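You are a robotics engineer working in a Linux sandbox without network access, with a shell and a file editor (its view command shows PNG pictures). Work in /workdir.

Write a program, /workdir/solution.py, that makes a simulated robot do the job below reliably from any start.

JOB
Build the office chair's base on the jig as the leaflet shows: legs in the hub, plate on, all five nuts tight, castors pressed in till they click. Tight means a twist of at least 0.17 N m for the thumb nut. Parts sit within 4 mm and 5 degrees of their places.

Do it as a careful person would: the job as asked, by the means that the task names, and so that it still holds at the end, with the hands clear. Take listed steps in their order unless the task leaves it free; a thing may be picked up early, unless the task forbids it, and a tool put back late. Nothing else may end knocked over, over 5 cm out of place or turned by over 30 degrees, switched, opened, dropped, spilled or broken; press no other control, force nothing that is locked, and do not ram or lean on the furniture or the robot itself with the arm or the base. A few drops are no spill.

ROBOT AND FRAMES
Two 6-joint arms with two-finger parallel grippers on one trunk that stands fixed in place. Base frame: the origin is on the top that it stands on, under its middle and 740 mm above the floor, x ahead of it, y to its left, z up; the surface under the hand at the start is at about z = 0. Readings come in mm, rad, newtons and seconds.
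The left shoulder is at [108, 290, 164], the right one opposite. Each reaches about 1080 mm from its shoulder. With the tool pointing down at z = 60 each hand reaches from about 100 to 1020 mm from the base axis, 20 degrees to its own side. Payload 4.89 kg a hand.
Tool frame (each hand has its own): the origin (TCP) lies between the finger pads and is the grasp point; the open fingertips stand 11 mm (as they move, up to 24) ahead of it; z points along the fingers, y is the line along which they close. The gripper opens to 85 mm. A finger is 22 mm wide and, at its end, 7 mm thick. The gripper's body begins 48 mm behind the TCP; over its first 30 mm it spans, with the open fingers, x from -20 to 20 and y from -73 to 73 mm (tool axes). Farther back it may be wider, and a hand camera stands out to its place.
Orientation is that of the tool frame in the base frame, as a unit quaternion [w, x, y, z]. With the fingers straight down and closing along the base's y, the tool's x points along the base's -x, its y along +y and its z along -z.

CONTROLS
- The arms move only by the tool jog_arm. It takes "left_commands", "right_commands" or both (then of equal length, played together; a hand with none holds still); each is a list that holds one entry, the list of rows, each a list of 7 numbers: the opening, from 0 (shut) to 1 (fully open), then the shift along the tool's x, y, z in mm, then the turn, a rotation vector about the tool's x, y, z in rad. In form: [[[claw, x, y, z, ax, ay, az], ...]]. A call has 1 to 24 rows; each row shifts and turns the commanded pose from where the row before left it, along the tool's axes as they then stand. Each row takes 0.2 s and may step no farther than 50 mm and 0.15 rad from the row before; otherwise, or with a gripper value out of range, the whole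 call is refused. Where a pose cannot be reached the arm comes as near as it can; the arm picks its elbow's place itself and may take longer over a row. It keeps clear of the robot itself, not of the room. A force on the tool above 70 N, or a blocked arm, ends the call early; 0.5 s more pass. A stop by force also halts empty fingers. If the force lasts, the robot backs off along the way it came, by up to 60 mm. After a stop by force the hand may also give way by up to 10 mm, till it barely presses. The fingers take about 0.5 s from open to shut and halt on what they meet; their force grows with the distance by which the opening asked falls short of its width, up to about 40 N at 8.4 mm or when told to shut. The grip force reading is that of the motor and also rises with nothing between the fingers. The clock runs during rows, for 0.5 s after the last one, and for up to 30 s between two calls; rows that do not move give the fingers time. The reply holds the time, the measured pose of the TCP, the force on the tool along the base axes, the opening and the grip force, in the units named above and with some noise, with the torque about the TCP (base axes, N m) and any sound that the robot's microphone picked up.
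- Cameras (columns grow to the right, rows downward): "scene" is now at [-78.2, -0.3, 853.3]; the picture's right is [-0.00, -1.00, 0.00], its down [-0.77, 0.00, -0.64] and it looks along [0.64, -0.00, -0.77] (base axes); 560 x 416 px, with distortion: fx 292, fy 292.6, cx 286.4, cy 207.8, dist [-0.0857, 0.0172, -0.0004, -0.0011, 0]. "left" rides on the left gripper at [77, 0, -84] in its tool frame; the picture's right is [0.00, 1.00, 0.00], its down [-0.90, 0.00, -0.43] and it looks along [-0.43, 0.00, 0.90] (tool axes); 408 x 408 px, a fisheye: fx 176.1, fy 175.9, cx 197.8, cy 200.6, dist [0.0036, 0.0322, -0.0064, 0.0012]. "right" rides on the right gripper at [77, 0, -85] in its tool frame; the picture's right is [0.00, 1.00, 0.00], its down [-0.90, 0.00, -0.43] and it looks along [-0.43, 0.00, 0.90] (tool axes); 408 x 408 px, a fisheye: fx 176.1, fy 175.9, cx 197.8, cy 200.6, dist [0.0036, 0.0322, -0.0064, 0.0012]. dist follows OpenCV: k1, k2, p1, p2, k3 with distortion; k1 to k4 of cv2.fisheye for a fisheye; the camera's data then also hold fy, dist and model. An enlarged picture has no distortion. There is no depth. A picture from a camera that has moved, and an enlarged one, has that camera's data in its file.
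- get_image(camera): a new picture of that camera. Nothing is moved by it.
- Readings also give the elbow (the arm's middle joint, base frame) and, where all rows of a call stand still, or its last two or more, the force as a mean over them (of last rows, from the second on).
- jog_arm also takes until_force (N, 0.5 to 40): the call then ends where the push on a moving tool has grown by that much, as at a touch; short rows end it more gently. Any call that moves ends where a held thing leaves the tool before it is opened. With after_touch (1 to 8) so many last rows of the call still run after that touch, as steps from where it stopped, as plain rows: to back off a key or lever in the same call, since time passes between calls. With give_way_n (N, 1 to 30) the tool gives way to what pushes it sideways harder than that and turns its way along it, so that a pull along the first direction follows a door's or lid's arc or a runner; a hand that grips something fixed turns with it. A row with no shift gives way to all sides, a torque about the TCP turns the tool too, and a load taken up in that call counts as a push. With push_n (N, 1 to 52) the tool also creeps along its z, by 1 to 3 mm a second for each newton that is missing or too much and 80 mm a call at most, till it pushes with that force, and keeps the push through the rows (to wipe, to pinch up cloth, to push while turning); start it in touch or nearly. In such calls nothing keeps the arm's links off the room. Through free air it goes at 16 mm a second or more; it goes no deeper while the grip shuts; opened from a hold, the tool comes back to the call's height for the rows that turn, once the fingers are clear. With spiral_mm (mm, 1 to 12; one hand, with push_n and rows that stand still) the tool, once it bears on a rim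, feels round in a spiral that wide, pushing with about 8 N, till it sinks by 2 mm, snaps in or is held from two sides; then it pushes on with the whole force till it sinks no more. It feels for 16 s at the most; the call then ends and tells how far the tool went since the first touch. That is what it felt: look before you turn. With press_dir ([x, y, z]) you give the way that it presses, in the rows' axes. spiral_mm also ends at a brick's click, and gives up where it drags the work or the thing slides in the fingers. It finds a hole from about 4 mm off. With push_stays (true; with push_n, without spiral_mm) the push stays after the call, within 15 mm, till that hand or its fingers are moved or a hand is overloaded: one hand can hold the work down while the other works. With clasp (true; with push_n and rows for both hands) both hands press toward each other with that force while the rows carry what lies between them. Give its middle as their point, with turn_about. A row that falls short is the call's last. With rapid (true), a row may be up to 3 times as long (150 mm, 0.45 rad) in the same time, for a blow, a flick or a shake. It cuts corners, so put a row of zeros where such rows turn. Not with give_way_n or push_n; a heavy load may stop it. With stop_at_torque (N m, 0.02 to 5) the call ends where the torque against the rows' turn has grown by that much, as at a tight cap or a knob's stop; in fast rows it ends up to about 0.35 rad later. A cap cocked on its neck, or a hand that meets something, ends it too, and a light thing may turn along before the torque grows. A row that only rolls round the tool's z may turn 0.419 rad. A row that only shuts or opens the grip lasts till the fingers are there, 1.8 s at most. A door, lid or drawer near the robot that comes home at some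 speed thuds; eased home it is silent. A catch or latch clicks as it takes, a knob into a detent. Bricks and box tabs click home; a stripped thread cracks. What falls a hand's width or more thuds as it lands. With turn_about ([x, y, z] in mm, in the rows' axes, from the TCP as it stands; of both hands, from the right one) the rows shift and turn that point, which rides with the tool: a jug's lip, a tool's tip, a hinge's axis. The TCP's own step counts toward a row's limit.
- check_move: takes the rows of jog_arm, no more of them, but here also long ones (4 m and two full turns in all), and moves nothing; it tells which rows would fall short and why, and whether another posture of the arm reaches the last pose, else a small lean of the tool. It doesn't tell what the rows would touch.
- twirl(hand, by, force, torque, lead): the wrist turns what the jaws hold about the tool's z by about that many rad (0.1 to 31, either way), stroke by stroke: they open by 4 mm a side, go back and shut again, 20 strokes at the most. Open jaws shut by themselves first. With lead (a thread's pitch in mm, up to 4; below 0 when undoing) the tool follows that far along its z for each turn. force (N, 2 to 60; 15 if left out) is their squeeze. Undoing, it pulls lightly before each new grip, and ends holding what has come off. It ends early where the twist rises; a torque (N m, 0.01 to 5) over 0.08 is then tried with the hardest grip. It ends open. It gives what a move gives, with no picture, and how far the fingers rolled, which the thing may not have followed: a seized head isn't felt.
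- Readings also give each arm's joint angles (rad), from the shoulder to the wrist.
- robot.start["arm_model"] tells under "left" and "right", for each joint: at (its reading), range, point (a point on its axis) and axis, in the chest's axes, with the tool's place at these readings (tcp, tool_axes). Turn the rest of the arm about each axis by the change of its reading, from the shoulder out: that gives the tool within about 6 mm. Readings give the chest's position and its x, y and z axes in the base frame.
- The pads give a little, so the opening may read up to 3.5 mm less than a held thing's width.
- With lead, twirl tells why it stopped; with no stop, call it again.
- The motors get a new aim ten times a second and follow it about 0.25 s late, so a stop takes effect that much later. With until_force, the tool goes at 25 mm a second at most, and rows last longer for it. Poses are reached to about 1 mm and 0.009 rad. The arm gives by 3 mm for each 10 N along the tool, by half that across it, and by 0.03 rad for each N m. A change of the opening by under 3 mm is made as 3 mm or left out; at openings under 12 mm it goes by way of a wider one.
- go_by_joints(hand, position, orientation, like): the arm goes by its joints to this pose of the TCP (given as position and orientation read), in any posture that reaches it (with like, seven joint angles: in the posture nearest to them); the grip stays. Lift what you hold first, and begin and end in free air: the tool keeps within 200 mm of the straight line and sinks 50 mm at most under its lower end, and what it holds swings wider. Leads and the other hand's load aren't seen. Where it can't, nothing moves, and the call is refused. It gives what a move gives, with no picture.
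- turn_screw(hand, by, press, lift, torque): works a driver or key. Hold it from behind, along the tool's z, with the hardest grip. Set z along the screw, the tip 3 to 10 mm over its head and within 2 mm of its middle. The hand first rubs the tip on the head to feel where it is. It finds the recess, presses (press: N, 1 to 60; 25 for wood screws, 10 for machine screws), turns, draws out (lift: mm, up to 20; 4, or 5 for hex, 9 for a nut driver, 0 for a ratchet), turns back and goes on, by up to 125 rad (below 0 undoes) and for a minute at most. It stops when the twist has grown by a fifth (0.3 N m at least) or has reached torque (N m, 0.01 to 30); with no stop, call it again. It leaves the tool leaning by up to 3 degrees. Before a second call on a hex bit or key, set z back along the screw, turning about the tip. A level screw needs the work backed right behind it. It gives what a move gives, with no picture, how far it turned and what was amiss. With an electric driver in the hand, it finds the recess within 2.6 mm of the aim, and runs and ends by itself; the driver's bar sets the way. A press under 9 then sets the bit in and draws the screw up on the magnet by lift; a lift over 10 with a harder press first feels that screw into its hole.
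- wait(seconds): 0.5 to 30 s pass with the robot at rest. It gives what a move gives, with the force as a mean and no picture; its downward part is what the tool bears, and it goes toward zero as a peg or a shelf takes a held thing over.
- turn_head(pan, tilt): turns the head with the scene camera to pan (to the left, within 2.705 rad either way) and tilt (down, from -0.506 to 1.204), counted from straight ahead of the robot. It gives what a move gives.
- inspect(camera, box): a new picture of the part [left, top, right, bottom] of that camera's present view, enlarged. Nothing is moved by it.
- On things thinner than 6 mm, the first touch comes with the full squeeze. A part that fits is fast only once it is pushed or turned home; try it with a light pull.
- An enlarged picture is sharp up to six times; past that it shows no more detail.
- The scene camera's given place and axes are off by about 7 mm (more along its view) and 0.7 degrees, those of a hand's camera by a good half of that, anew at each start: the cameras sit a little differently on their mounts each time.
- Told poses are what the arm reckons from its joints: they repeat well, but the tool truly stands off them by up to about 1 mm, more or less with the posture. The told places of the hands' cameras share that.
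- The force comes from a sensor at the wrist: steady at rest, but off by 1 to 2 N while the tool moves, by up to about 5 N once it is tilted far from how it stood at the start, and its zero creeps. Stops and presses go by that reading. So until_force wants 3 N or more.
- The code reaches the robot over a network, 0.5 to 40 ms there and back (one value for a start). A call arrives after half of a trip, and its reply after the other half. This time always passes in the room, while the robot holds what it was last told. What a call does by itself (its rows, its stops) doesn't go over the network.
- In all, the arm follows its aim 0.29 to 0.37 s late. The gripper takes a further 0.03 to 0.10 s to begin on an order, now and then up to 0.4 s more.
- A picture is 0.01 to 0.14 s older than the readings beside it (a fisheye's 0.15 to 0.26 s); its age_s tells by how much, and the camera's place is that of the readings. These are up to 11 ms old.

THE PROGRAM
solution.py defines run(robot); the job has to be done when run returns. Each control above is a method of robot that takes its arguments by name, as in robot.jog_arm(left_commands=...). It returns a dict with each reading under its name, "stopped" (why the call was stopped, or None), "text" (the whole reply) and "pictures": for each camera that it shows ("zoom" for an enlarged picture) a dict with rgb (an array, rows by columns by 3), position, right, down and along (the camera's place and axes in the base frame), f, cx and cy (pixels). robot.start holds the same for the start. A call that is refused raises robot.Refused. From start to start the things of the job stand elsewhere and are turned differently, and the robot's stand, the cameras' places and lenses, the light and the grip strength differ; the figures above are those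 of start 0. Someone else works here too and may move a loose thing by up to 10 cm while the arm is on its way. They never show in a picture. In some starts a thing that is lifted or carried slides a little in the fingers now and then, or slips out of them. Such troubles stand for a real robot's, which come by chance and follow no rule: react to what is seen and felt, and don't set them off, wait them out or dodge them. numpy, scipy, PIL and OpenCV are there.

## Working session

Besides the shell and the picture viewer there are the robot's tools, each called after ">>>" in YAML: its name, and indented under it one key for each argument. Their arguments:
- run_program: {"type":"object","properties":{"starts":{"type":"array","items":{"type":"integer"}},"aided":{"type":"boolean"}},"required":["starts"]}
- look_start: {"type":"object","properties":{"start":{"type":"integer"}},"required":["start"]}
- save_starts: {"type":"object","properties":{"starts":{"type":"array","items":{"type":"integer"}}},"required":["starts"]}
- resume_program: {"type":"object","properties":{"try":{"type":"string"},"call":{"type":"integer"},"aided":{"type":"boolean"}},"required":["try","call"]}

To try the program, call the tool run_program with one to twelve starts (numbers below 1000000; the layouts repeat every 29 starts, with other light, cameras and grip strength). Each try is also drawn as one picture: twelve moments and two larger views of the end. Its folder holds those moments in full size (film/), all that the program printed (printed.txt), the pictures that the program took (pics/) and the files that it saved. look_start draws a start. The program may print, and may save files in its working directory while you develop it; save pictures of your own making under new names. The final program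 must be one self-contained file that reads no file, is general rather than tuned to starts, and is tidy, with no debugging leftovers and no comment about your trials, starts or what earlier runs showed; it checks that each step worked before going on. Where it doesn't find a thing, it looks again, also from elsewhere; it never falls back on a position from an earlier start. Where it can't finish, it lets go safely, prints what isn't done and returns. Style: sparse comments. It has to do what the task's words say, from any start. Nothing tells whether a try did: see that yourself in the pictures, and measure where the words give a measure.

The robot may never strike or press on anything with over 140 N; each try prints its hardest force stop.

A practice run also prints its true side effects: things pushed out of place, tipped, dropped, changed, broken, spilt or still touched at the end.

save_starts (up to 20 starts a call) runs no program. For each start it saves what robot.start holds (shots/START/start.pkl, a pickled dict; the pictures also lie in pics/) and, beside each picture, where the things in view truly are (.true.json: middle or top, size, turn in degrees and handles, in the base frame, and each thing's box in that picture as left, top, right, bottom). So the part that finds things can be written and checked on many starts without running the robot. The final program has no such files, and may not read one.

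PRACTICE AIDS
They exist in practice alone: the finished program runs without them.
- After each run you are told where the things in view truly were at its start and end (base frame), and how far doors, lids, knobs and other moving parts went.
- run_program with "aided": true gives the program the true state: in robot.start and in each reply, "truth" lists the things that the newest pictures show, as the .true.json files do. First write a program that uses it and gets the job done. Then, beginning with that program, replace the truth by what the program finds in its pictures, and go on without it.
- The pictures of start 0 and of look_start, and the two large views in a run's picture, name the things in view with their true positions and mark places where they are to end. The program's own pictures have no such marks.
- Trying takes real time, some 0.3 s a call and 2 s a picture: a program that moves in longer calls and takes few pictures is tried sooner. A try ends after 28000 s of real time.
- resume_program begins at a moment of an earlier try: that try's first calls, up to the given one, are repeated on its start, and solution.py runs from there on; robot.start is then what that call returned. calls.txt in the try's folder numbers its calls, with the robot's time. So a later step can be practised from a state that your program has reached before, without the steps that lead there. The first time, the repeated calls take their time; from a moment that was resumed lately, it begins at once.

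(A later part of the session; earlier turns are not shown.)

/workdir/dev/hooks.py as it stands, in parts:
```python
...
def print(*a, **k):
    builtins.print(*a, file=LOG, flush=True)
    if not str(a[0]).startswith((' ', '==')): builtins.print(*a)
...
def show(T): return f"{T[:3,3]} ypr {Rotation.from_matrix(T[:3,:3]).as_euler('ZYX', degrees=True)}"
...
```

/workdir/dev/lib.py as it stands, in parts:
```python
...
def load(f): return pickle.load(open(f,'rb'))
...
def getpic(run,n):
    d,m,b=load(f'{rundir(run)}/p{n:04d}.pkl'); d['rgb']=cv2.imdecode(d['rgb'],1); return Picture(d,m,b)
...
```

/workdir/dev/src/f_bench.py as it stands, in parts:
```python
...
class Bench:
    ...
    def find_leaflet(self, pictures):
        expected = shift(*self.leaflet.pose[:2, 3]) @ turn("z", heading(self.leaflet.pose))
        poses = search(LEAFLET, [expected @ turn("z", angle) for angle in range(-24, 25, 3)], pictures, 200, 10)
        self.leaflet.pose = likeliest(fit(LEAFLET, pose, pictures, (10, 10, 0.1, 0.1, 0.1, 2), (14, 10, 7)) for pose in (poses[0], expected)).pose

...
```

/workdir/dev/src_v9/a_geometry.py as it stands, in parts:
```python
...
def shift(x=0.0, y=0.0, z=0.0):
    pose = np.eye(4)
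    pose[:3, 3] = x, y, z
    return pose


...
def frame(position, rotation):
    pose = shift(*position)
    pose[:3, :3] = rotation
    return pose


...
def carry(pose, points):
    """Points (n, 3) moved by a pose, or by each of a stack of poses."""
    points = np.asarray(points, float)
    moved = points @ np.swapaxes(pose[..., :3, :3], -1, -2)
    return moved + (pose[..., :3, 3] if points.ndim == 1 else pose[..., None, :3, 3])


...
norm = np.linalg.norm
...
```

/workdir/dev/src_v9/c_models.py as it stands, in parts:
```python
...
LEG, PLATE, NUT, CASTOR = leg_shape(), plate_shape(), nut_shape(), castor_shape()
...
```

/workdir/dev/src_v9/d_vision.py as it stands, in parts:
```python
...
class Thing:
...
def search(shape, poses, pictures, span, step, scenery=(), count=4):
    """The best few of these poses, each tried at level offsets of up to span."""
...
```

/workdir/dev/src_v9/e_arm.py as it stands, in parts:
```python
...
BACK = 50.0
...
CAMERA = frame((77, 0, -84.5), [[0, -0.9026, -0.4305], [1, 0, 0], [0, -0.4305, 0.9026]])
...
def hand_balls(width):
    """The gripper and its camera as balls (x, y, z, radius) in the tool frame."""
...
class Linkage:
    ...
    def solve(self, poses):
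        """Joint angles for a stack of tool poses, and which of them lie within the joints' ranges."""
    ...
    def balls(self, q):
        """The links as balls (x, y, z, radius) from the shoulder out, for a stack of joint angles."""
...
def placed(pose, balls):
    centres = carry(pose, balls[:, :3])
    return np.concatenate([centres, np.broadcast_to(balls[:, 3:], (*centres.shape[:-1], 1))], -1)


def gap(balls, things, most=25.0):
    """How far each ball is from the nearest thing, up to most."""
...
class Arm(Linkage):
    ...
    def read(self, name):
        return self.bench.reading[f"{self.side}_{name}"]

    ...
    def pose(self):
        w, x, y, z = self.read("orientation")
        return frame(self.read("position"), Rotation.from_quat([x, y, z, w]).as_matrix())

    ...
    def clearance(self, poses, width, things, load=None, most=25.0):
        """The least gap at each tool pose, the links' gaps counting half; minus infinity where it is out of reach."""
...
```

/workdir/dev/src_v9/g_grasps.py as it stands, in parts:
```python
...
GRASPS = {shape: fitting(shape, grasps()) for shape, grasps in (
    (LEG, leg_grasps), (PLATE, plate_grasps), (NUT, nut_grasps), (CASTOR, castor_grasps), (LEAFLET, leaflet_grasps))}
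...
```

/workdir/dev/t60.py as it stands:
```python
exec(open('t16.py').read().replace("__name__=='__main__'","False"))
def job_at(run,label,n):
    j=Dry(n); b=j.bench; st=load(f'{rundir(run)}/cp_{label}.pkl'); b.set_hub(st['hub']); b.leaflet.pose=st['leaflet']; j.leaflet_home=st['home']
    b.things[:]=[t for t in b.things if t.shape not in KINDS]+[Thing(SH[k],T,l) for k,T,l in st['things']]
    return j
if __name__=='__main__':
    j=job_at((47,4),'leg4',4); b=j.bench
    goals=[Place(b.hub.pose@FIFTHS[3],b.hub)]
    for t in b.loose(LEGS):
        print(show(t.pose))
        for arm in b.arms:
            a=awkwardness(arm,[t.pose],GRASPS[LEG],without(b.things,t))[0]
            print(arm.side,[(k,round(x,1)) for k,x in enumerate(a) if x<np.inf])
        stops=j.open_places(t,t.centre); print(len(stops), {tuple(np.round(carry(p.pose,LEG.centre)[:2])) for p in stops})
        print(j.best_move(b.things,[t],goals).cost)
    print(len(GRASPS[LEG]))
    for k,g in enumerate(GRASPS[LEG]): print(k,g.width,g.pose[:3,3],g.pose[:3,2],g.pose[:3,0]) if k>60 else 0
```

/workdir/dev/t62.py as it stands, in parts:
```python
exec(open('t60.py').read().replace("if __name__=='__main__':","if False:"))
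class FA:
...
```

```bash
cd /workdir/runs; sed -n '/== castor 1/,/== castor 2/p' 048_start33/log.txt | grep -v "check_seats\|fitted\|study" | cut -c1-210 | tail -32; echo; sed -n '/== castor 1/,/== castor 2/p' 048_start42/log.txt | grep -v "check_seats\|fitted\|study" | cut -c1-210 | tail -22; echo; sed -n '/== thumb nut 5/,/== castor 1/p' 048_start38/log.txt | grep -v "check_seats\|fitted\|study" | cut -c1-180 | grep -v look_at | head -20
```

```text
    glance castor [807] [ 0.3 -0.7 -0.2  0.1  0.1 -0.1] 0.92 88 | est-true [0.2 0.4 1. ] yaw 4.0 tilt 90
    grip #809 w=57.4 F=[-2.6, -2.8, 0.1] T=[0.32, -0.3, -0.28]
   -> width 57.4
  swivel #809 
   -> False F [-2.6, -2.8, 0.1] T [0.32, -0.3, -0.28]
  insert #810 
    hover leg [814] [-1.1 -1.5 -0.   0.  -0.  -0. ] 0.90 34 | est-true [-0.2  0.   1.8] yaw 0.0 tilt 0
    #816 t=2494.2 jog_arm {'until_force': 5} p=[982.0, 7.7, 119.2] F=[-0.3, -1.0, 0.5] w=57.4 g=40.4 ['hardest press of base, trunk or arm so far: 129 N', 'stops so far: 2', 'stopped in row 13 (left hand): TOUC
   -> depth [-1.3 -1.1  3.6  0.1  0.1  0.1]
    recognise castor [824] -> [815.7 245.3  64.8] ypr [41.6  5.5  2.8] 0.43 -3 | est-true [ 17.6 -30.9  57.8] yaw 48.0 tilt 90 6.9s
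    recognise castor [825] -> [685.8 -41.5  33.7] ypr [72.  31.6 -7.2] 0.00 -inf | est-true [-232.2 -187.1   15.2] yaw 83.0 tilt 90 17.8s
    recognise castor [826, 828] -> [967.9  -6.6  85.3] ypr [30.3 -0.1  0.3] 0.83 173 | est-true [0.2 0.4 1.3] yaw 30.0 tilt 0 10.1s
  take #828 left castor at [985.2   3.3 104.3] cost 8.1 w 53.5 g [12.7 29.4 47.6] ypr [-106.1  -25.7 -146.3] to seat [968.1  -4.3  82.7] ypr [0.1 0.  0. ]
    glance castor [831] [-0.4  0.  -0.2 -0.   0.   0. ] 0.81 80 | est-true [-0.3  0.3  1.1] yaw 30.0 tilt 0
    grip #833 w=53.2 F=[-1.3, -0.9, -0.3] T=[0.06, -0.16, 0.13]
   -> width 53.2
  swivel #833 
   -> True F [-1.6, -0.4, -0.2] T [0.0, -0.13, 0.12]
    glance castor [837] [-0.6 -1.2 -0.1  0.7  0.6 -5.7] 0.62 31 | est-true [-0.1  1.1  0.9] yaw -7.0 tilt 0
  take #837 left castor at [986.9  -7.9 103.9] cost 18.1 w 53.5 g [12.7 29.4 47.6] ypr [-106.1  -25.7 -146.3] to table [966.9  -7.9  84.9] ypr [0.1 0.  0. ]
    glance castor [839] [ 0.1  0.4 -0.   1.5 -0.4 -2.8] 0.40 -23 | est-true [0.  1.5 0.9] yaw -7.0 tilt 0
    glance castor [839] [-0.5  0.5  0.8  1.4  0.8 -5.2] 0.55 20 | est-true [-0.6  1.5  1.7] yaw -7.0 tilt 0
    grip #841 w=49.0 F=[-3.6, -0.4, 3.7] T=[0.12, 0.19, 0.12]
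   -> width 49.0
  press_home #841 
    weigh #842 p=[980.3, 22.6, 136.2] F=[-3.7, -0.5, 3.4]
    #843 t=2556.3 jog_arm {'push_n': 16} p=[980.3, 22.6, 135.3] F=[-3.2, 1.3, 15.7] w=49.0 g=40.5 ['hardest press of base, trunk or arm so far: 129 N', 'stops so far: 2']
    #844 t=2558.2 jog_arm {'push_n': 20} p=[980.2, 22.8, 135.1] F=[-3.9, 1.4, 19.9] w=49.0 g=40.8 ['hardest press of base, trunk or arm so far: 129 N', 'stops so far: 2']
    #845 t=2560.1 jog_arm {'push_n': 24} p=[980.2, 23.2, 134.7] F=[-5.0, 1.8, 24.3] w=49.0 g=40.5 ['hardest press of base, trunk or arm so far: 129 N', 'stops so far: 2']
    #846 t=2562.0 jog_arm {'push_n': 28} p=[980.1, 23.1, 134.2] F=[-4.6, -0.2, 27.8] w=49.0 g=40.8 ['heard: snap', 'hardest press of base, trunk or arm so far: 129 N', 'stops so far: 2']
    #847 t=2563.9 jog_arm {'push_n': 2} p=[980.2, 22.2, 134.8] F=[-0.2, 0.3, 2.4] w=49.0 g=40.6 ['hardest press of base, trunk or arm so far: 129 N', 'stops so far: 2']
== castor 2 call 849 t=2567.4 real 2986 missing [0, 0, 0, 1]

    recognise castor [761] -> [473.1 349.7   8.1] ypr [ 95.9 -82.1  76.7] 0.71 58 | est-true [0.6 0.1 0.6] yaw 83.0 tilt 90 6.6s
    recognise castor [764, 766] -> [487.1  88.4  24.9] ypr [-144.1    0.4   89.9] 0.79 139 | est-true [1.7 0.  0.8] yaw -144.0 tilt 90 13.7s
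  take #766 left castor at [459.7  92.   24.8] cost 9.5 w 53.5 g [15.2 34.8 43.3] ypr [-125.5  -45.2 -134.8] to seat [ 869.  -105.6   82.7] ypr [-0.2  0.   0. ]
    glance castor [768] [ 0.1 -0.3  0.5 -0.   0.2  0.1] 0.92 110 | est-true [ 1.8 -0.3  1.3] yaw -144.0 tilt 90
    grip #770 w=53.2 F=[0.7, -2.3, 4.1] T=[0.36, 0.05, -0.08]
   -> width 53.2
  swivel #770 
   -> False F [0.7, -2.3, 4.1] T [0.36, 0.05, -0.08]
  insert #771 
    hover leg [774] [-1.2  1.8 -0.  -0.   0.   0.2] 0.87 22 | est-true [0.5 0.4 1.8] yaw 0.0 tilt 0
    #776 t=2362.5 jog_arm {'until_force': 5} p=[880.9, -67.7, 127.7] F=[-0.1, -3.1, 1.0] w=53.2 g=46.6 ['stops so far: 1', 'stopped in row 13 (left hand): TOUCH']
   -> depth [-1.   1.4  2.9 -0.2  0.1  0.4]
    glance castor [779] [-0.4  0.  -0.4  0.2  0.1  0. ] 0.86 93 | est-true [-0.2  0.9  1.2] yaw 0.0 tilt 0
  take #779 left castor at [ 887.8 -104.1  104.2] cost 18.7 w 53.5 g [12.7 29.4 47.6] ypr [-106.1  -25.7 -146.3] to table [ 867.8 -104.    85.2] ypr [-0.2  0.   0. ]
    glance castor [781] [ 0.3 -0.7  0.3 -0.1  0.1  0.3] 0.78 74 | est-true [0.  0.2 1.5] yaw 0.0 tilt 0
    grip #783 w=53.2 F=[-1.4, -3.4, 1.6] T=[0.46, -0.16, 0.29]
   -> width 53.2
  press_home #783 
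    weigh #784 p=[879.2, -75.2, 132.6] F=[-1.5, -3.3, 1.2]
    #785 t=2376.5 jog_arm {'push_n': 16} p=[878.6, -74.7, 130.5] F=[-4.5, -2.5, 15.8] w=53.2 g=46.4 ['heard: snap', 'stops so far: 1']
    #786 t=2378.3 jog_arm {'push_n': 2} p=[878.8, -75.2, 130.9] F=[-4.4, -3.2, 2.9] w=53.2 g=46.1 ['stops so far: 1']
== castor 2 call 788 t=2381.2 real 2715 missing [0, 0, 0, 0]

== thumb nut 5 call 503 t=1549.6 real 1692 missing [0, 0, 1, 0]
    recognise thumb nut [507] -> [665.6  64.3  78.1] ypr [ 163.8  -87.5 -179.8] 0.72 21 | est-true [-2.4 -1.8  1.7] yaw 180.0 tilt 90 0.4s
    recognise thumb nut [510] -> [656.6  79.1  77. ] ypr [ 64.6 -87.2  25.3] 0.76 23 | est-true [-1.4 -0.4  1.4] yaw 180.0 tilt 90 1.3s
    recognise thumb nut [522] -> [654.8  79.   77.5] ypr [  2.7 -84.6  89.3] 0.68 19 | est-true [-2.9 -0.5  1.6] yaw 180.0 tilt 90 0.9s
thumb nut 5: a thumb nut is missing
    recognise thumb nut [548] -> [656.9  79.9  77. ] ypr [115.4 -86.6 -26.4] 0.69 17 | est-true [-1.3  0.5  1.6] yaw 180.0 tilt 90 1.1s
    recognise thumb nut [551] -> [656.9  79.7  77.5] ypr [-152.2  -87.2 -117.9] 0.73 21 | est-true [-1.1  0.2  1.2] yaw 180.0 tilt 90 1.2s
    recognise thumb nut [562] -> [657.1  66.3  86.8] ypr [  30.1    6.1 -178. ] 0.68 16 | est-true [-2.  -2.9  0.4] yaw 180.0 tilt 90 2.3s
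thumb nut 5: a thumb nut is missing
    recognise thumb nut [589] -> [656.7  79.7  77.4] ypr [179.5 -70.8 -88.8] 0.78 25 | est-true [-1.2  0.2  1.5] yaw 180.0 tilt 90 1.6s
    recognise thumb nut [592, 594] -> [657.5  79.9  77.6] ypr [-23.2 -88.7 113.1] 0.62 26 | est-true [-0.5  0.4  1.5] yaw 180.0 tilt 90 2.0s
  take #594 right thumb nut at [657.9  69.4  76.9] cost 12.7 w 24 g [21.7  0.  15. ] ypr [-180.   90.    0.] to table [ 625.2 -249.5   11.6] ypr [180. -90.   0.]
    glance nut [598] [ 0.3  0.3 -0.1 -0.4 -0.   0.2] 0.56 8 | est-true [0.2 0.7 0.8] yaw 180.0 tilt 90
    glance nut [598] [ 0.4  0.2 -0.4 -0.9 -1.3 -0.4] 0.68 17 | est-true [0.3 0.6 0.5] yaw 180.0 tilt 90
    glance nut [598] [ 0.5  0.  -0.7 -0.3 -1.5  0.9] 0.60 10 | est-true [0.4 0.4 0.2] yaw 180.0 tilt 90
    glance nut [598] [ 0.1  0.2 -0.5 -2.9 -0.2  2.3] 0.56 7 | est-true [-0.   0.6  0.4] yaw 180.0 tilt 90
    grip #600 w=23.6 F=[0.8, 0.5, 0.2] T=[-0.06, 0.12, -0.02]
   -> width 23.6
  set_down #601 
    #606 t=1782.5 jog_arm {'until_force': 4} p=[640.7, -249.0, 34.1] F=[0.8, 0.5, 0.5] w=23.6 g=38.2 ['stopped in row 12 (right hand): TOUCH']
```

```bash
cd /workdir/runs; for f in 04[3-8]_*/log.txt; do h=$(grep -a -m1 -n "hardest press\|leant on" $f | cut -c1-330); [ -n "$h" ] && echo "$f: $h"; done; echo; grep -a -n "leant on" 04[3-8]_*/log.txt | cut -c1-330 | head -20
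```

```text
048_start33/log.txt: 288:    #368 t=912.7 jog_arm {'until_force': 14} p=[670.5, -436.7, 104.5] F=[-0.1, -1.3, -8.5] w=47.1 g=40.1 ['the right forearm leant on something, up to 15 N', 'stopped in row 9 (right hand): TOUCH']
048_start42/log.txt: 588:    #714 t=2234.4 jog_arm {} p=[911.9, -86.1, 127.6] F=[0.3, -4.3, -1.0] w=56.0 g=41.0 ['the left forearm leant on something, up to 24 N', 'stops so far: 1', 'stopped in row 14 (left hand): the arm was blocked (forearm on something outside)']

048_start33/log.txt:288:    #368 t=912.7 jog_arm {'until_force': 14} p=[670.5, -436.7, 104.5] F=[-0.1, -1.3, -8.5] w=47.1 g=40.1 ['the right forearm leant on something, up to 15 N', 'stopped in row 9 (right hand): TOUCH']
048_start33/log.txt:295:    #384 t=949.4 jog_arm {} p=[669.0, -436.7, 86.9] F=[-7.4, -2.4, -12.5] w=47.1 g=40.3 ['the right forearm leant on something, up to 91 N', 'hardest press of base, trunk or arm so far: 90 N', 'stops so far: 1', 'stopped in row 1 (right hand): the arm was blocked']
048_start33/log.txt:298:    #385 t=950.1 jog_arm {'until_force': 14} p=[669.0, -439.3, 91.7] F=[14.8, -10.0, -11.7] w=47.9 g=39.9 ['the right forearm leant on something, up to 133 N', 'hardest press of base, trunk or arm so far: 129 N', 'stops so far: 2', 'stopped in row 1 (right hand): the arm was blocked']
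048_start33/log.txt:1166:    #1255 t=3542.0 jog_arm {'until_force': 3} p=[484.1, -174.5, 85.1] F=[-0.7, -0.2, 1.1] w=0.0 g=31.4 ['the left forearm leant on something, up to 6 N', 'hardest press of base, trunk or arm so far: 129 N', 'stops so far: 2', 'stopped in row 8 (left hand): TOUCH']
048_start42/log.txt:588:    #714 t=2234.4 jog_arm {} p=[911.9, -86.1, 127.6] F=[0.3, -4.3, -1.0] w=56.0 g=41.0 ['the left forearm leant on something, up to 24 N', 'stops so far: 1', 'stopped in row 14 (left hand): the arm was blocked (forearm on something outside)']
```

```bash
cd /workdir/runs; sed -n '268,304p' 048_start33/log.txt | grep -v "check_seats\|fitted" | cut -c1-250; sed -n '1160,1167p' 048_start33/log.txt | cut -c1-200; sed -n '366,388p' 048_start33/calls.txt | cut -c1-150; cat ../dev/src/c_models.py | sed -n '1,134p' | grep -n -A22 "^ROOM\|^LEAFLET\|^def leaflet" | head -70
```

```text
    #337 t=835.5 jog_arm {'until_force': 4} p=[679.3, -437.3, 93.7] F=[1.1, -0.1, -4.6] w=46.4 g=40.2 ['stopped in row 12 (right hand): TOUCH']
  make_room #339 cost 18.8
    study leg [342, 344] [ 1.5 -0.3 -1.3  1.   0.1 -0.3] 0.73 94 | est-true [-0.7  0.2 -0.3] yaw 36.0 tilt 90
    recognise leg [342, 344] -> [ 660.9 -448.   -39.2] ypr [-129.8  -89.8  160.8] 0.73 96 | est-true [-0.7  0.2 -0.3] yaw 36.0 tilt 90 5.1s
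  take #344 right leg at [ 668.3 -443.8  115.7] cost 19.1 w 35.6 g [256.7   0.    4. ] ypr [  0. -90.   0.] to table [ 671.3 -435.5  -38.8] ypr [-120.  -90.    0.]
    glance leg [346] [0.1 0.1 0.  0.1 0.1 0.1] 0.75 62 | est-true [-0.6  0.3 -0.3] yaw 36.0 tilt 90
    grip #348 w=35.7 F=[0.3, -0.4, 0.0] T=[0.02, 0.08, 0.01]
   -> width 35.7
  set_down #349 
    #353 t=871.9 jog_arm {'until_force': 4} p=[673.6, -432.3, 217.4] F=[0.3, 0.0, -1.9] w=35.7 g=40.5 ['stopped in row 13 (right hand): TOUCH']
    study leg [358, 360] [ 0.1  0.7 -0.6 -0.7 -0.1 -0.1] 0.88 166 | est-true [ 0.4  1.4 -0.4] yaw 60.0 tilt 90
    recognise leg [358, 360] -> [ 672.4 -435.   -39.3] ypr [149.3 -89.9  90.1] 0.88 165 | est-true [ 0.4  1.4 -0.4] yaw 60.0 tilt 90 8.2s
  take #360 right leg at [ 667.4 -442.6  115.6] cost 4.0 w 47.3 g [118.    0.   -0.6] ypr [180. -30. 180.] to seat [715.   -4.6  62. ] ypr [-71.9   0.    0. ]
    glance leg [365] [ 0.   0.   0.3 -0.  -0.   0.1] 0.89 74 | est-true [ 0.4  1.4 -0.1] yaw 60.0 tilt 90
    grip #367 w=47.1 F=[6.2, -2.6, 1.7] T=[-0.37, 0.64, -0.21]
   -> width 47.1
    #368 t=912.7 jog_arm {'until_force': 14} p=[670.5, -436.7, 104.5] F=[-0.1, -1.3, -8.5] w=47.1 g=40.1 ['the right forearm leant on something, up to 15 N', 'stopped in row 9 (right hand): TOUCH']
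leg 5: the leg is caught
  look_at #370 [ 692.9 -398.9    0. ] 340
    study leg [377, 379] [ 1.4  2.  -1.2 -0.9  2.1  0.6] 0.34 -45 | est-true [ 0.4  1.9 24.1] yaw 60.0 tilt 90
    recognise leg [377, 379] -> [ 671.8 -434.2  -40. ] ypr [-108.7  -89.9  -10.7] 0.78 129 | est-true [ 0.3  1.6 -1.1] yaw 60.0 tilt 90 7.3s
  take #379 right leg at [ 667.3 -442.4  114.9] cost 4.2 w 47.3 g [119.7   0.   -1.8] ypr [180. -40. 180.] to seat [715.   -4.6  62. ] ypr [-71.9   0.    0. ]
    glance leg [382] [ 0.3 -0.2  1.1  0.1  0.   0.1] 0.91 75 | est-true [ 0.6  1.5 -0. ] yaw 60.0 tilt 90
    #384 t=949.4 jog_arm {} p=[669.0, -436.7, 86.9] F=[-7.4, -2.4, -12.5] w=47.1 g=40.3 ['the right forearm leant on something, up to 91 N', 'hardest press of base, trunk or arm so far: 90 N', 'stops so far: 1', 'stopped in row 1 (right hand): the ar
    grip #384 w=47.1 F=[-7.4, -2.4, -12.5] T=[-0.69, -0.63, 0.24]
   -> width 47.1
    #385 t=950.1 jog_arm {'until_force': 14} p=[669.0, -439.3, 91.7] F=[14.8, -10.0, -11.7] w=47.9 g=39.9 ['the right forearm leant on something, up to 133 N', 'hardest press of base, trunk or arm so far: 129 N', 'stops so far: 2', 'stopped in row 1 
leg 5: the leg is caught
  look_at #387 [ 681.5 -402.8    0. ] 340
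    recognise leg [393] -> [ 682.8 -552.8   52.2] ypr [135.1   9.6  -0.2] 0.95 134 | est-true [-0.2  1.   0.3] yaw 135.0 tilt 10 3.9s
    study leg [396, 398] [ 0.   0.2  0.4 -0.4 -0.1 -0. ] 0.95 249 | est-true [-0.2  1.2  0.8] yaw 135.0 tilt 10
    recognise leg [396, 398] -> [ 682.8 -552.7   52.4] ypr [135.1   9.5  -0.7] 0.95 250 | est-true [-0.2  1.2  0.8] yaw 135.0 tilt 10 5.6s
  take #398 right leg at [ 575.8 -445.8   17.8] cost 1.1 w 47.3 g [112.   0.   1.] ypr [180.   0. 180.] to seat [715.   -4.6  62. ] ypr [-71.9   0.    0. ]
    check_seats castor [1244] [ 0.7 -0.5 -0.6  0.3 -1.4 -0.2] 0.19 -57 | est-true [43.  24.1 71.9] yaw -5.0 tilt 116
    recognise castor [1245] -> [ 387.4 -406.3   64.8] ypr [   3.    29.8 -179.4] 0.10 -78 | est-true [ -94.6 -219.7    6.4] yaw -5.0 tilt 116 2.3s
    recognise castor [1246] -> [ 698.2 -141.3  161.5] ypr [-162.1   63.6  177.6] 0.63 9 | est-true [-93.3 125.9  33.1] yaw -72.0 tilt 0 5.8s
    study castor [1247, 1249] [ 0.2 -1.  -1.   0.1 -0.1  0.4] 0.72 111 | est-true [-0.   0.7 -0.6] yaw -5.0 tilt 116
    recognise castor [1247, 1249] -> [ 498.3 -185.8   57.7] ypr [ -5.4  64.  179.2] 0.72 110 | est-true [-0.   0.7 -0.6] yaw -5.0 tilt 116 9.3s
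  drag #1249 left [ 484.  -174.9   87.8] ypr [ 30.   0. 155.] [ 69.3 -40.    0. ]
    #1255 t=3542.0 jog_arm {'until_force': 3} p=[484.1, -174.5, 85.1] F=[-0.7, -0.2, 1.1] w=0.0 g=31.4 ['the left forearm leant on something, up to 6 N', 'hardest press of base, trunk or arm so far: 1
    #1256 t=3546.5 jog_arm {'push_n': 6} p=[551.8, -214.7, 76.3] F=[-3.7, 0.1, 6.2] w=0.0 g=32.0 ['hardest press of base, trunk or arm so far: 129 N', 'stops so far: 2']
366 908.6 s jog_arm
367 910.4 s jog_arm
368 912.7 s jog_arm
369 913.8 s jog_arm
370 915.9 s jog_arm
371 921.5 s jog_arm
372 924.0 s jog_arm
373 925.3 s jog_arm
374 925.3 s get_image
375 928.4 s jog_arm
376 928.5 s get_image
377 928.9 s inspect
378 931.5 s jog_arm
379 931.5 s inspect
380 942.5 s jog_arm
381 945.2 s jog_arm
382 945.2 s inspect
383 948.1 s jog_arm
384 949.4 s jog_arm
385 950.1 s jog_arm
386 951.7 s jog_arm
387 953.8 s jog_arm
388 959.0 s jog_arm
117:def leaflet_shape():
118-    """The leaflet on its stand, from the middle of its lower edge."""
119-    shape = Shape(14)
120-    shape.solid(np.vstack([box([0, -3], [-210, 210], [4]), box([-151, -154], [-210, 210], [263])]))
121-    shape.solid(box([-190, 0], [-210, 210], [0, 4]))
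122-    shape.line((0, -210, 4), (-151, -210, 263), (-151, 210, 263), (0, 210, 4), (0, -210, 4))
123-    shape.line((-20, -210, 4), (-190, -210, 4), (-190, 210, 4), (-20, 210, 4))
124-    for side in (-131, 131):
125-        shape.solid(np.vstack([box([-180, 0], [side - 1, side + 1], [4]), box([-122], [side - 1, side + 1], [205])]))
126-        shape.line((-40, side + np.sign(side), 4), (-180, side + np.sign(side), 4))
127-    return shape
128-
129-
130-LEG, PLATE, NUT, CASTOR = leg_shape(), plate_shape(), nut_shape(), castor_shape()
131-HUB, JIG, LEAFLET = hub_shape(), jig_shape(), leaflet_shape()
132:ROOM = Shape().solid(box([-2000, 2000], [-2000, 2000], [-100, 0])).solid(box([-2000, 2000], [-900, -630], [0, 2000]))
133-MAST = Shape().solid(box([-160, 20], [-60, 60], [0, 950]))
134-PARKED = Shape().solid(box([270, 510], [-480, -235], [365, 700])).solid(box([-180, 165], [-510, -175], [0, 700]))
```

```bash
cd /workdir/dev; cat > t64.py <<'E'
exec(open('t60.py').read().replace("if __name__=='__main__':","if False:"))
def E(p,ypr): return frame(p,Rotation.from_euler('ZYX',ypr,degrees=True).as_matrix())
def report(b,arm,T,w):
    q,ok=arm.solve(T[None]); A=arm.balls(q)[0]; Hn=placed(T,hand_balls(w))
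    print(show(T),'q',q[0],ok,'clear',arm.clearance(T[None],w,[t for t in b.things if not t.loose]))
    for t in b.things:
        g=gap(A,[t],80.)
        if g.min()<70: print('   ',nm(t),round(g.min()),'ball',g.argmin(),A[g.argmin()])
    d=norm(A[:,None,:3]-Hn[None,:,:3],axis=2)-A[:,None,3]-Hn[None,:,3]
    print('    hand-link',np.round(d.min(1)[10:21]))
if __name__=='__main__':
  j=job_at((48,33),'leg5',4); b=j.bench; print(show(b.leaflet.pose),b.hub.pose[:3,3])
  for n,tcp in ((365,(670.5,-436.7,104.5)),(382,(669,-436.7,86.9))):
    p=getpic((48,33),n); d=p.data
    leg=E([672.4,-435,-39.3],[149.3,-89.9,90.1]); g=[g for g in GRASPS[LEG] if g.width==47.3 and abs(g.pose[0,3]-(118 if n==365 else 119.7))<.1 and g.pose[0,0]<0][0]
    T=leg@g.pose; report(b,b.right,T@shift(z=-BACK),59); report(b,b.right,T,47); report(b,b.right,shift(z=25)@T,47)
    print('   camera seen at',p.eye,'expected',carry(T@shift(z=-BACK),CAMERA[:3,3]))
E
python3 t64.py; ls ../runs/048_start33/film; ls ../runs/048_start33/pics | sed -n '1,400p' | grep "^3[678].*png"
```

```text
{'leg': 90, 'clamp plate': 180, 'thumb nut': 240, 'castor': 366, 'leaflet': 54}
[454.39   1.47  -0.21] ypr [3.25 0.15 0.05] [715.04  -4.6   62.  ]
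[ 693.91 -398.13  103.69] ypr [ 59.23  60.   179.8 ] q [0.09 0.86 1.09 1.16 2.35 2.54] [ True] clear [25.]
    leaflet 59 ball 8 [ 260.21 -263.09  348.51   52.  ]
    hand-link [339. 349. 350. 305. 276. 228. 182. 137.  95.  61.  26.]
[ 671.91 -435.43   78.69] ypr [ 59.23  60.   179.8 ] q [0.04 0.81 1.26 1.32 2.38 2.49] [ True] clear [25.]
    leaflet 70 ball 7 [ 232.25 -274.45  333.27   52.  ]
    hand-link [354. 366. 368. 320. 291. 242. 194. 147. 103.  64.  23.]
[ 671.91 -435.43  103.69] ypr [ 59.23  60.   179.8 ] q [0.04 0.78 1.24 1.27 2.38 2.49] [ True] clear [25.]
    hand-link [349. 362. 363. 316. 287. 239. 191. 144. 100.  62.  23.]
   camera seen at [ 747.8  -299.55   84.94] expected [ 750.8  -302.03   79.26]
[ 690.74 -403.46  112.54] ypr [ 59.28  50.   179.84] q [0.06 0.75 1.22 1.38 2.26 2.38] [ True] clear [25.]
    hand-link [358. 375. 374. 329. 300. 251. 203. 157. 113.  75.  35.]
[ 671.3  -436.46   80.4 ] ypr [ 59.28  50.   179.84] q [0.01 0.72 1.36 1.53 2.28 2.33] [ True] clear [25.]
    hand-link [366. 387. 386. 341. 311. 262. 213. 165. 119.  77.  33.]
[ 671.3  -436.46  105.4 ] ypr [ 59.28  50.   179.84] q [0.01 0.7  1.34 1.48 2.28 2.33] [ True] clear [25.]
    hand-link [365. 384. 384. 338. 308. 259. 210. 163. 117.  76.  33.]
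   camera seen at [ 742.44 -301.7   112.92] expected [ 748.9  -305.15  107.87]
00_0s.png
01_109s.png
02_510s.png
03_1014s.png
04_2059s.png
05_3132s.png
06_4267s.png
07_5251s.png
08_7172s.png
09_8817s.png
10_11404s.png
11_12370s.png
```

```bash
cd /workdir/dev; cat > t65.py <<'E'
exec(open('t64.py').read().replace("if __name__=='__main__':\n  j","if False:\n  j"))
j=job_at((48,33),'leg5',4); b=j.bench
leg=E([672.4,-435,-39.3],[149.3,-89.9,90.1])
for x in (118,119.7):
    g=[g for g in GRASPS[LEG] if g.width==47.3 and abs(g.pose[0,3]-x)<.1 and g.pose[0,0]<0][0]
    for up in (0,25):
        T=shift(z=up)@leg@g.pose; q=b.right.solve(T[None])[0]; A=b.right.balls(q)[0]
        print(x,up,np.round(gap(A,[Thing(LEG,shift(z=up)@leg)],200.)[13:]))
print(A[13:])
# start 42
j=job_at((48,42),'castor1',13); b=j.bench; print(show(b.leaflet.pose),b.hub.pose[:3,3])
E
python3 t65.py; sed -n '/== castor 1/,/== castor 2/p' ../runs/048_start42/log.txt | grep -v "check_seats\|fitted\|study" | cut -c1-210 | head -22;  sed -n '1150,1160p' ../runs/048_start33/log.txt | grep -v check_seats | cut -c1-150; python3 - <<'E'
import pickle,glob
for l in ('castor4','castor5'):
    st=pickle.load(open(f'/workdir/runs/048_start33/cp_{l}.pkl','rb')); print(l,st['n'],st['leaflet'][:3,3])
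E
```

```text
{'leg': 90, 'clamp plate': 180, 'thumb nut': 240, 'castor': 366, 'leaflet': 54}
118 0 [200. 200. 179. 136.  95.  54.  18. -13.  48. 113. 138. 169.]
118 25 [200. 200. 176. 132.  92.  52.  17. -13.  48. 113. 138. 169.]
119.7 0 [200. 200. 200. 165. 123.  81.  40.  -5.  35.  97. 113. 144.]
119.7 25 [200. 200. 200. 162. 119.  78.  38.  -5.  35.  97. 113. 144.]
[[ 377.67 -408.84  467.33   58.  ]
 [ 419.66 -408.29  446.12   42.  ]
 [ 465.14 -407.7   423.14   42.  ]
 [ 510.62 -407.1   400.17   42.  ]
 [ 556.1  -406.5   377.19   42.  ]
 [ 601.58 -405.91  354.21   42.  ]
 [ 647.07 -405.31  331.24   42.  ]
 [ 682.21 -416.85  313.56   62.  ]
 [ 681.36 -351.86  313.56   46.  ]
 [ 680.39 -277.87  313.56   46.  ]
 [ 765.43 -276.75  260.96   50.  ]
 [ 807.95 -276.2   234.66   42.  ]]
[370.85 -50.11   0.16] ypr [-6.14 -0.11  0.08] [ 615.94 -104.97   62.  ]
== castor 1 call 686 t=2145.1 real 2389 missing [0, 0, 0, 0]
    recognise castor [689, 692] -> [431.6 424.4  25.2] ypr [-3.7 -0.4 90.2] 0.85 160 | est-true [1.3 0.1 1.3] yaw -4.0 tilt 90 7.9s
  take #692 left castor at [450.3 404.1  25.3] cost 6.4 w 57 g [20.  7. 33.] ypr [ -90.  -60. -180.] to seat [ 869.  -105.6   82.7] ypr [-0.2  0.   0. ]
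    glance castor [694] [-0.5 -0.   0.  -0.1 -0.1 -0.1] 0.95 113 | est-true [0.8 0.1 1.3] yaw -4.0 tilt 90
    grip #696 w=57.2 F=[-2.1, 0.2, -0.4] T=[0.02, -0.27, -0.18]
   -> width 57.2
  swivel #696 
   -> False F [-2.1, 0.2, -0.4] T [0.02, -0.27, -0.18]
  insert #697 
    hover leg [701] [-0.5  0.3 -0.  -0.  -0.  -0. ] 0.91 18 | est-true [0.3 0.9 1.8] yaw 0.0 tilt 0
    #703 t=2183.9 jog_arm {'until_force': 5} p=[888.9, -97.6, 140.7] F=[1.5, -1.7, 0.3] w=56.8 g=43.8 ['stopped in row 4 (left hand): TOUCH']
    #704 t=2201.1 jog_arm {'push_n': 10, 'spiral_mm': 4} p=[888.5, -97.7, 139.7] F=[2.2, -3.8, 6.8] w=56.4 g=43.0 ['the left tool went since the first touch: [-0.2, 0.1, -0.9]']
    hover leg [708] [-1.1  1.4  0.  -0.   0.   0.3] 0.76 9 | est-true [0.7 0.  1.9] yaw 0.0 tilt 0
    #710 t=2209.8 jog_arm {'until_force': 5} p=[889.7, -97.7, 137.8] F=[1.5, -2.8, 0.7] w=56.4 g=43.4 ['stopped in row 4 (left hand): TOUCH']
    #711 t=2227.0 jog_arm {'push_n': 10, 'spiral_mm': 4} p=[892.7, -98.2, 131.3] F=[1.3, -2.0, -0.3] w=56.0 g=41.2 ['the left tool went since the first touch: [3.2, -0.6, -6.3]']
    #714 t=2234.4 jog_arm {} p=[911.9, -86.1, 127.6] F=[0.3, -4.3, -1.0] w=56.0 g=41.0 ['the left forearm leant on something, up to 24 N', 'stops so far: 1', 'stopped in row 14 (left hand): the arm was blocked 
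castor 1: the left arm was stopped: stopped in row 14 (left hand): the arm was blocked (forearm on something outside); the commanded pose is now the measured one
  lay_down #714 
    #719 t=2249.5 jog_arm {'until_force': 4} p=[645.2, 402.5, 31.9] F=[-0.2, 0.2, 0.1] w=56.0 g=40.8 ['stops so far: 1', 'stopped in row 13 (left hand): TOUCH']
  look_at #721 [646.3 400.1   0. ] 340
    recognise castor [726, 728] -> [629.7 431.3  25.2] ypr [-6.  -0.4 90.3] 0.83 151 | est-true [0.6 0.3 1.3] yaw -7.0 tilt 90 14.1s
  take #728 left castor at [647.6 410.3  25.3] cost 6.4 w 57 g [20.  7. 33.] ypr [  90.   60. -180.] to seat [ 869.  -105.6   82.7] ypr [-0.2  0.   0. ]
    recognise castor [1239] -> [ 498.  -184.9   58.7] ypr [ -4.5  63.9 179.9] 0.80 81 | est-true [-0.2  1.7  0.4] yaw -5.0 tilt 116 8.0s
    recognise castor [1240] -> [ 505.3 -174.6   23.4] ypr [130.4  -1.4  85.2] 0.60 3 | est-true [16.8 38.9 -6.5] yaw -5.0 tilt 116 11.8s
  make_room #1240 cost inf
  put_aside #1240 castor [ 489.8 -184.3   32.4]
castor4 1093 [ 4.54312328e+02 -3.75094836e+01 -1.95703165e-01]
castor5 3343 [449.16260538  81.29246556   0.46888716]
```

```bash
cd /workdir/dev; grep -n "awkwardness(" src/*.py t16.py t30.py | cut -c1-170; grep -n -A14 "def distance\|def skin" src/b_shapes.py; cat src/a_geometry.py | sed -n 20,81p; python3 - <<'E'
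import glob,re,numpy as np
out=[]
for f in glob.glob('../runs/04[468]_*/log.txt'):
    L=open(f,errors='ignore').read().split('\n')
    for i,l in enumerate(L):
        if l.startswith('    glance castor') and (L[i-1].startswith('   -> depth') or L[i-1].startswith('   -> True')):
            v=np.array(re.search(r'\] \[(.*?)\]',l).group(1).split(),float); out.append((np.hypot(*v[3:5]),abs(v[5]),L[i-1].startswith('   -> True')))
o=np.array(out)
for s in (0,1): print(s,(o[:,2]==s).sum(),np.percentile(o[o[:,2]==s,:2],(50,90,97,100),axis=0).T)
E
```

```text
src/g_grasps.py:84:def awkwardness(arm, poses, grasps, things):
src/g_grasps.py:108:    now = sum(np.isfinite(awkwardness(arm, [part.pose], grasps, things)).sum() for arm in arms)
src/g_grasps.py:116:        gain = sum(np.isfinite(awkwardness(arm, [steps[-1] @ part.pose], grasps, things)).sum() for arm in arms) - now
src/g_grasps.py:130:    take = own + [[awkwardness(arm, [part.pose], grasps, without(things, part))[0] for arm in arms] for part in parts]
src/g_grasps.py:134:        put[:, k, useful] = awkwardness(arm, [place.pose for place in places], [grasps[g] for g in useful],
src/h_job.py:162:            if awkwardness(arm, [place.pose], [grasp], without(self.bench.things, arm.load)).min() == np.inf:
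src/h_job.py:290:        costs = [awkwardness(arm, [nut.pose], grasps, without(bench.things, nut))[0]
src/h_job.py:488:        now, later = (min(np.min(awkwardness(arm, [thing.pose], grasps, things) + [grasp.cost for grasp in grasps])
src/h_job.py:588:        costs = awkwardness(arm, [place.pose for place in places], [Grasp(inv(arm.hold), arm.width, 0)],
t16.py:30:        c=min(awkwardness(a,[nut.pose],g,without(s.bench.things,nut)).min() for a in s.bench.arms)
63:    def skin(self):
64-        """Points on the surface, as balls of no size."""
65-        points = np.vstack([self.corners[::1 + len(self.corners) // 60], self.edges[::1 + len(self.edges) // 60, :3]])
66-        return np.c_[points, np.zeros(len(points))]
67-
68-    def hides(self, points, eye, skin=0.5):
69-        rays = eye - points
70-        hidden = np.zeros(len(points), bool)
71-        for planes, _, _ in self.solids:
72-            height = points @ planes[:, :3].T + planes[:, 3] + skin
73-            rate = rays @ planes[:, :3].T + 1e-9
74-            crossing = -height / rate
75-            enter = np.where(rate < 0, crossing, 0).max(1).clip(0)
76-            hidden |= enter < np.where(rate > 0, crossing, 1).min(1).clip(None, 1)
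77-        return hidden
--
93:    def distance(self, points, reach):
94-        """A lower bound of the distance to the surface, below zero inside; looked at up to reach."""
95-        distance = np.full(len(points), np.inf)
96-        near = np.flatnonzero(norm(points - self.centre, axis=1) < self.radius + reach)
97-        for planes, low, high in self.solids:
98-            outside = norm(np.maximum(low - points[near], points[near] - high).clip(0), axis=1)
99-            close = outside < reach[near]
100-            gap = (points[near[close]] @ planes[:, :3].T + planes[:, 3]).max(1)
101-            gap = np.where(gap > 0, np.maximum(gap, outside[close]), gap)
102-            distance[near[close]] = np.minimum(distance[near[close]], gap)
103-        return distance
    """A step did not work."""


# ---------------------------------------------------------------- geometry

def shift(x=0.0, y=0.0, z=0.0):
    pose = np.eye(4)
    pose[:3, 3] = x, y, z
    return pose


def turn(axis, degrees):
    i, j = {"x": (1, 2), "y": (2, 0), "z": (0, 1)}[axis]
    c, s = np.cos(np.radians(degrees)), np.sin(np.radians(degrees))
    pose = np.eye(4)
    pose[i, i], pose[i, j], pose[j, i], pose[j, j] = c, -s, s, c
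    return pose


def frame(position, rotation):
    pose = shift(*position)
    pose[:3, :3] = rotation
    return pose


def twist(vector):
    return frame(vector[:3], Rotation.from_rotvec(vector[3:]).as_matrix())


def untwist(pose):
    return np.r_[pose[:3, 3], Rotation.from_matrix(pose[:3, :3]).as_rotvec()]


def carry(pose, points):
    """Points (n, 3) moved by a pose, or by each of a stack of poses."""
    points = np.asarray(points, float)
    moved = points @ np.swapaxes(pose[..., :3, :3], -1, -2)
    return moved + (pose[..., :3, 3] if points.ndim == 1 else pose[..., None, :3, 3])


def unit(vector):
    vector = np.asarray(vector, float)
    return vector / np.maximum(np.linalg.norm(vector, axis=-1, keepdims=True), 1e-9)


def heading(pose):
    return np.degrees(np.arctan2(pose[1, 0], pose[0, 0]))


def lean(pose):
    return np.degrees(np.arccos(np.clip(pose[..., 2, 2], -1, 1)))


def apart(a, b):
    """Distance and angle in degrees between two poses."""
    step = untwist(inv(a) @ b)
    return np.linalg.norm(step[:3]), np.degrees(np.linalg.norm(step[3:]))


inv = np.linalg.inv
norm = np.linalg.norm
DOWN = turn("y", 180)
0 47 [[0.70710678 1.79689941 2.11910192 4.70106371]
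 [0.2        0.68       1.         1.9       ]]
1 54 [[0.70710678 1.07317527 1.40320324 2.43515913]
 [0.1        0.3        0.4        5.7       ]]
```

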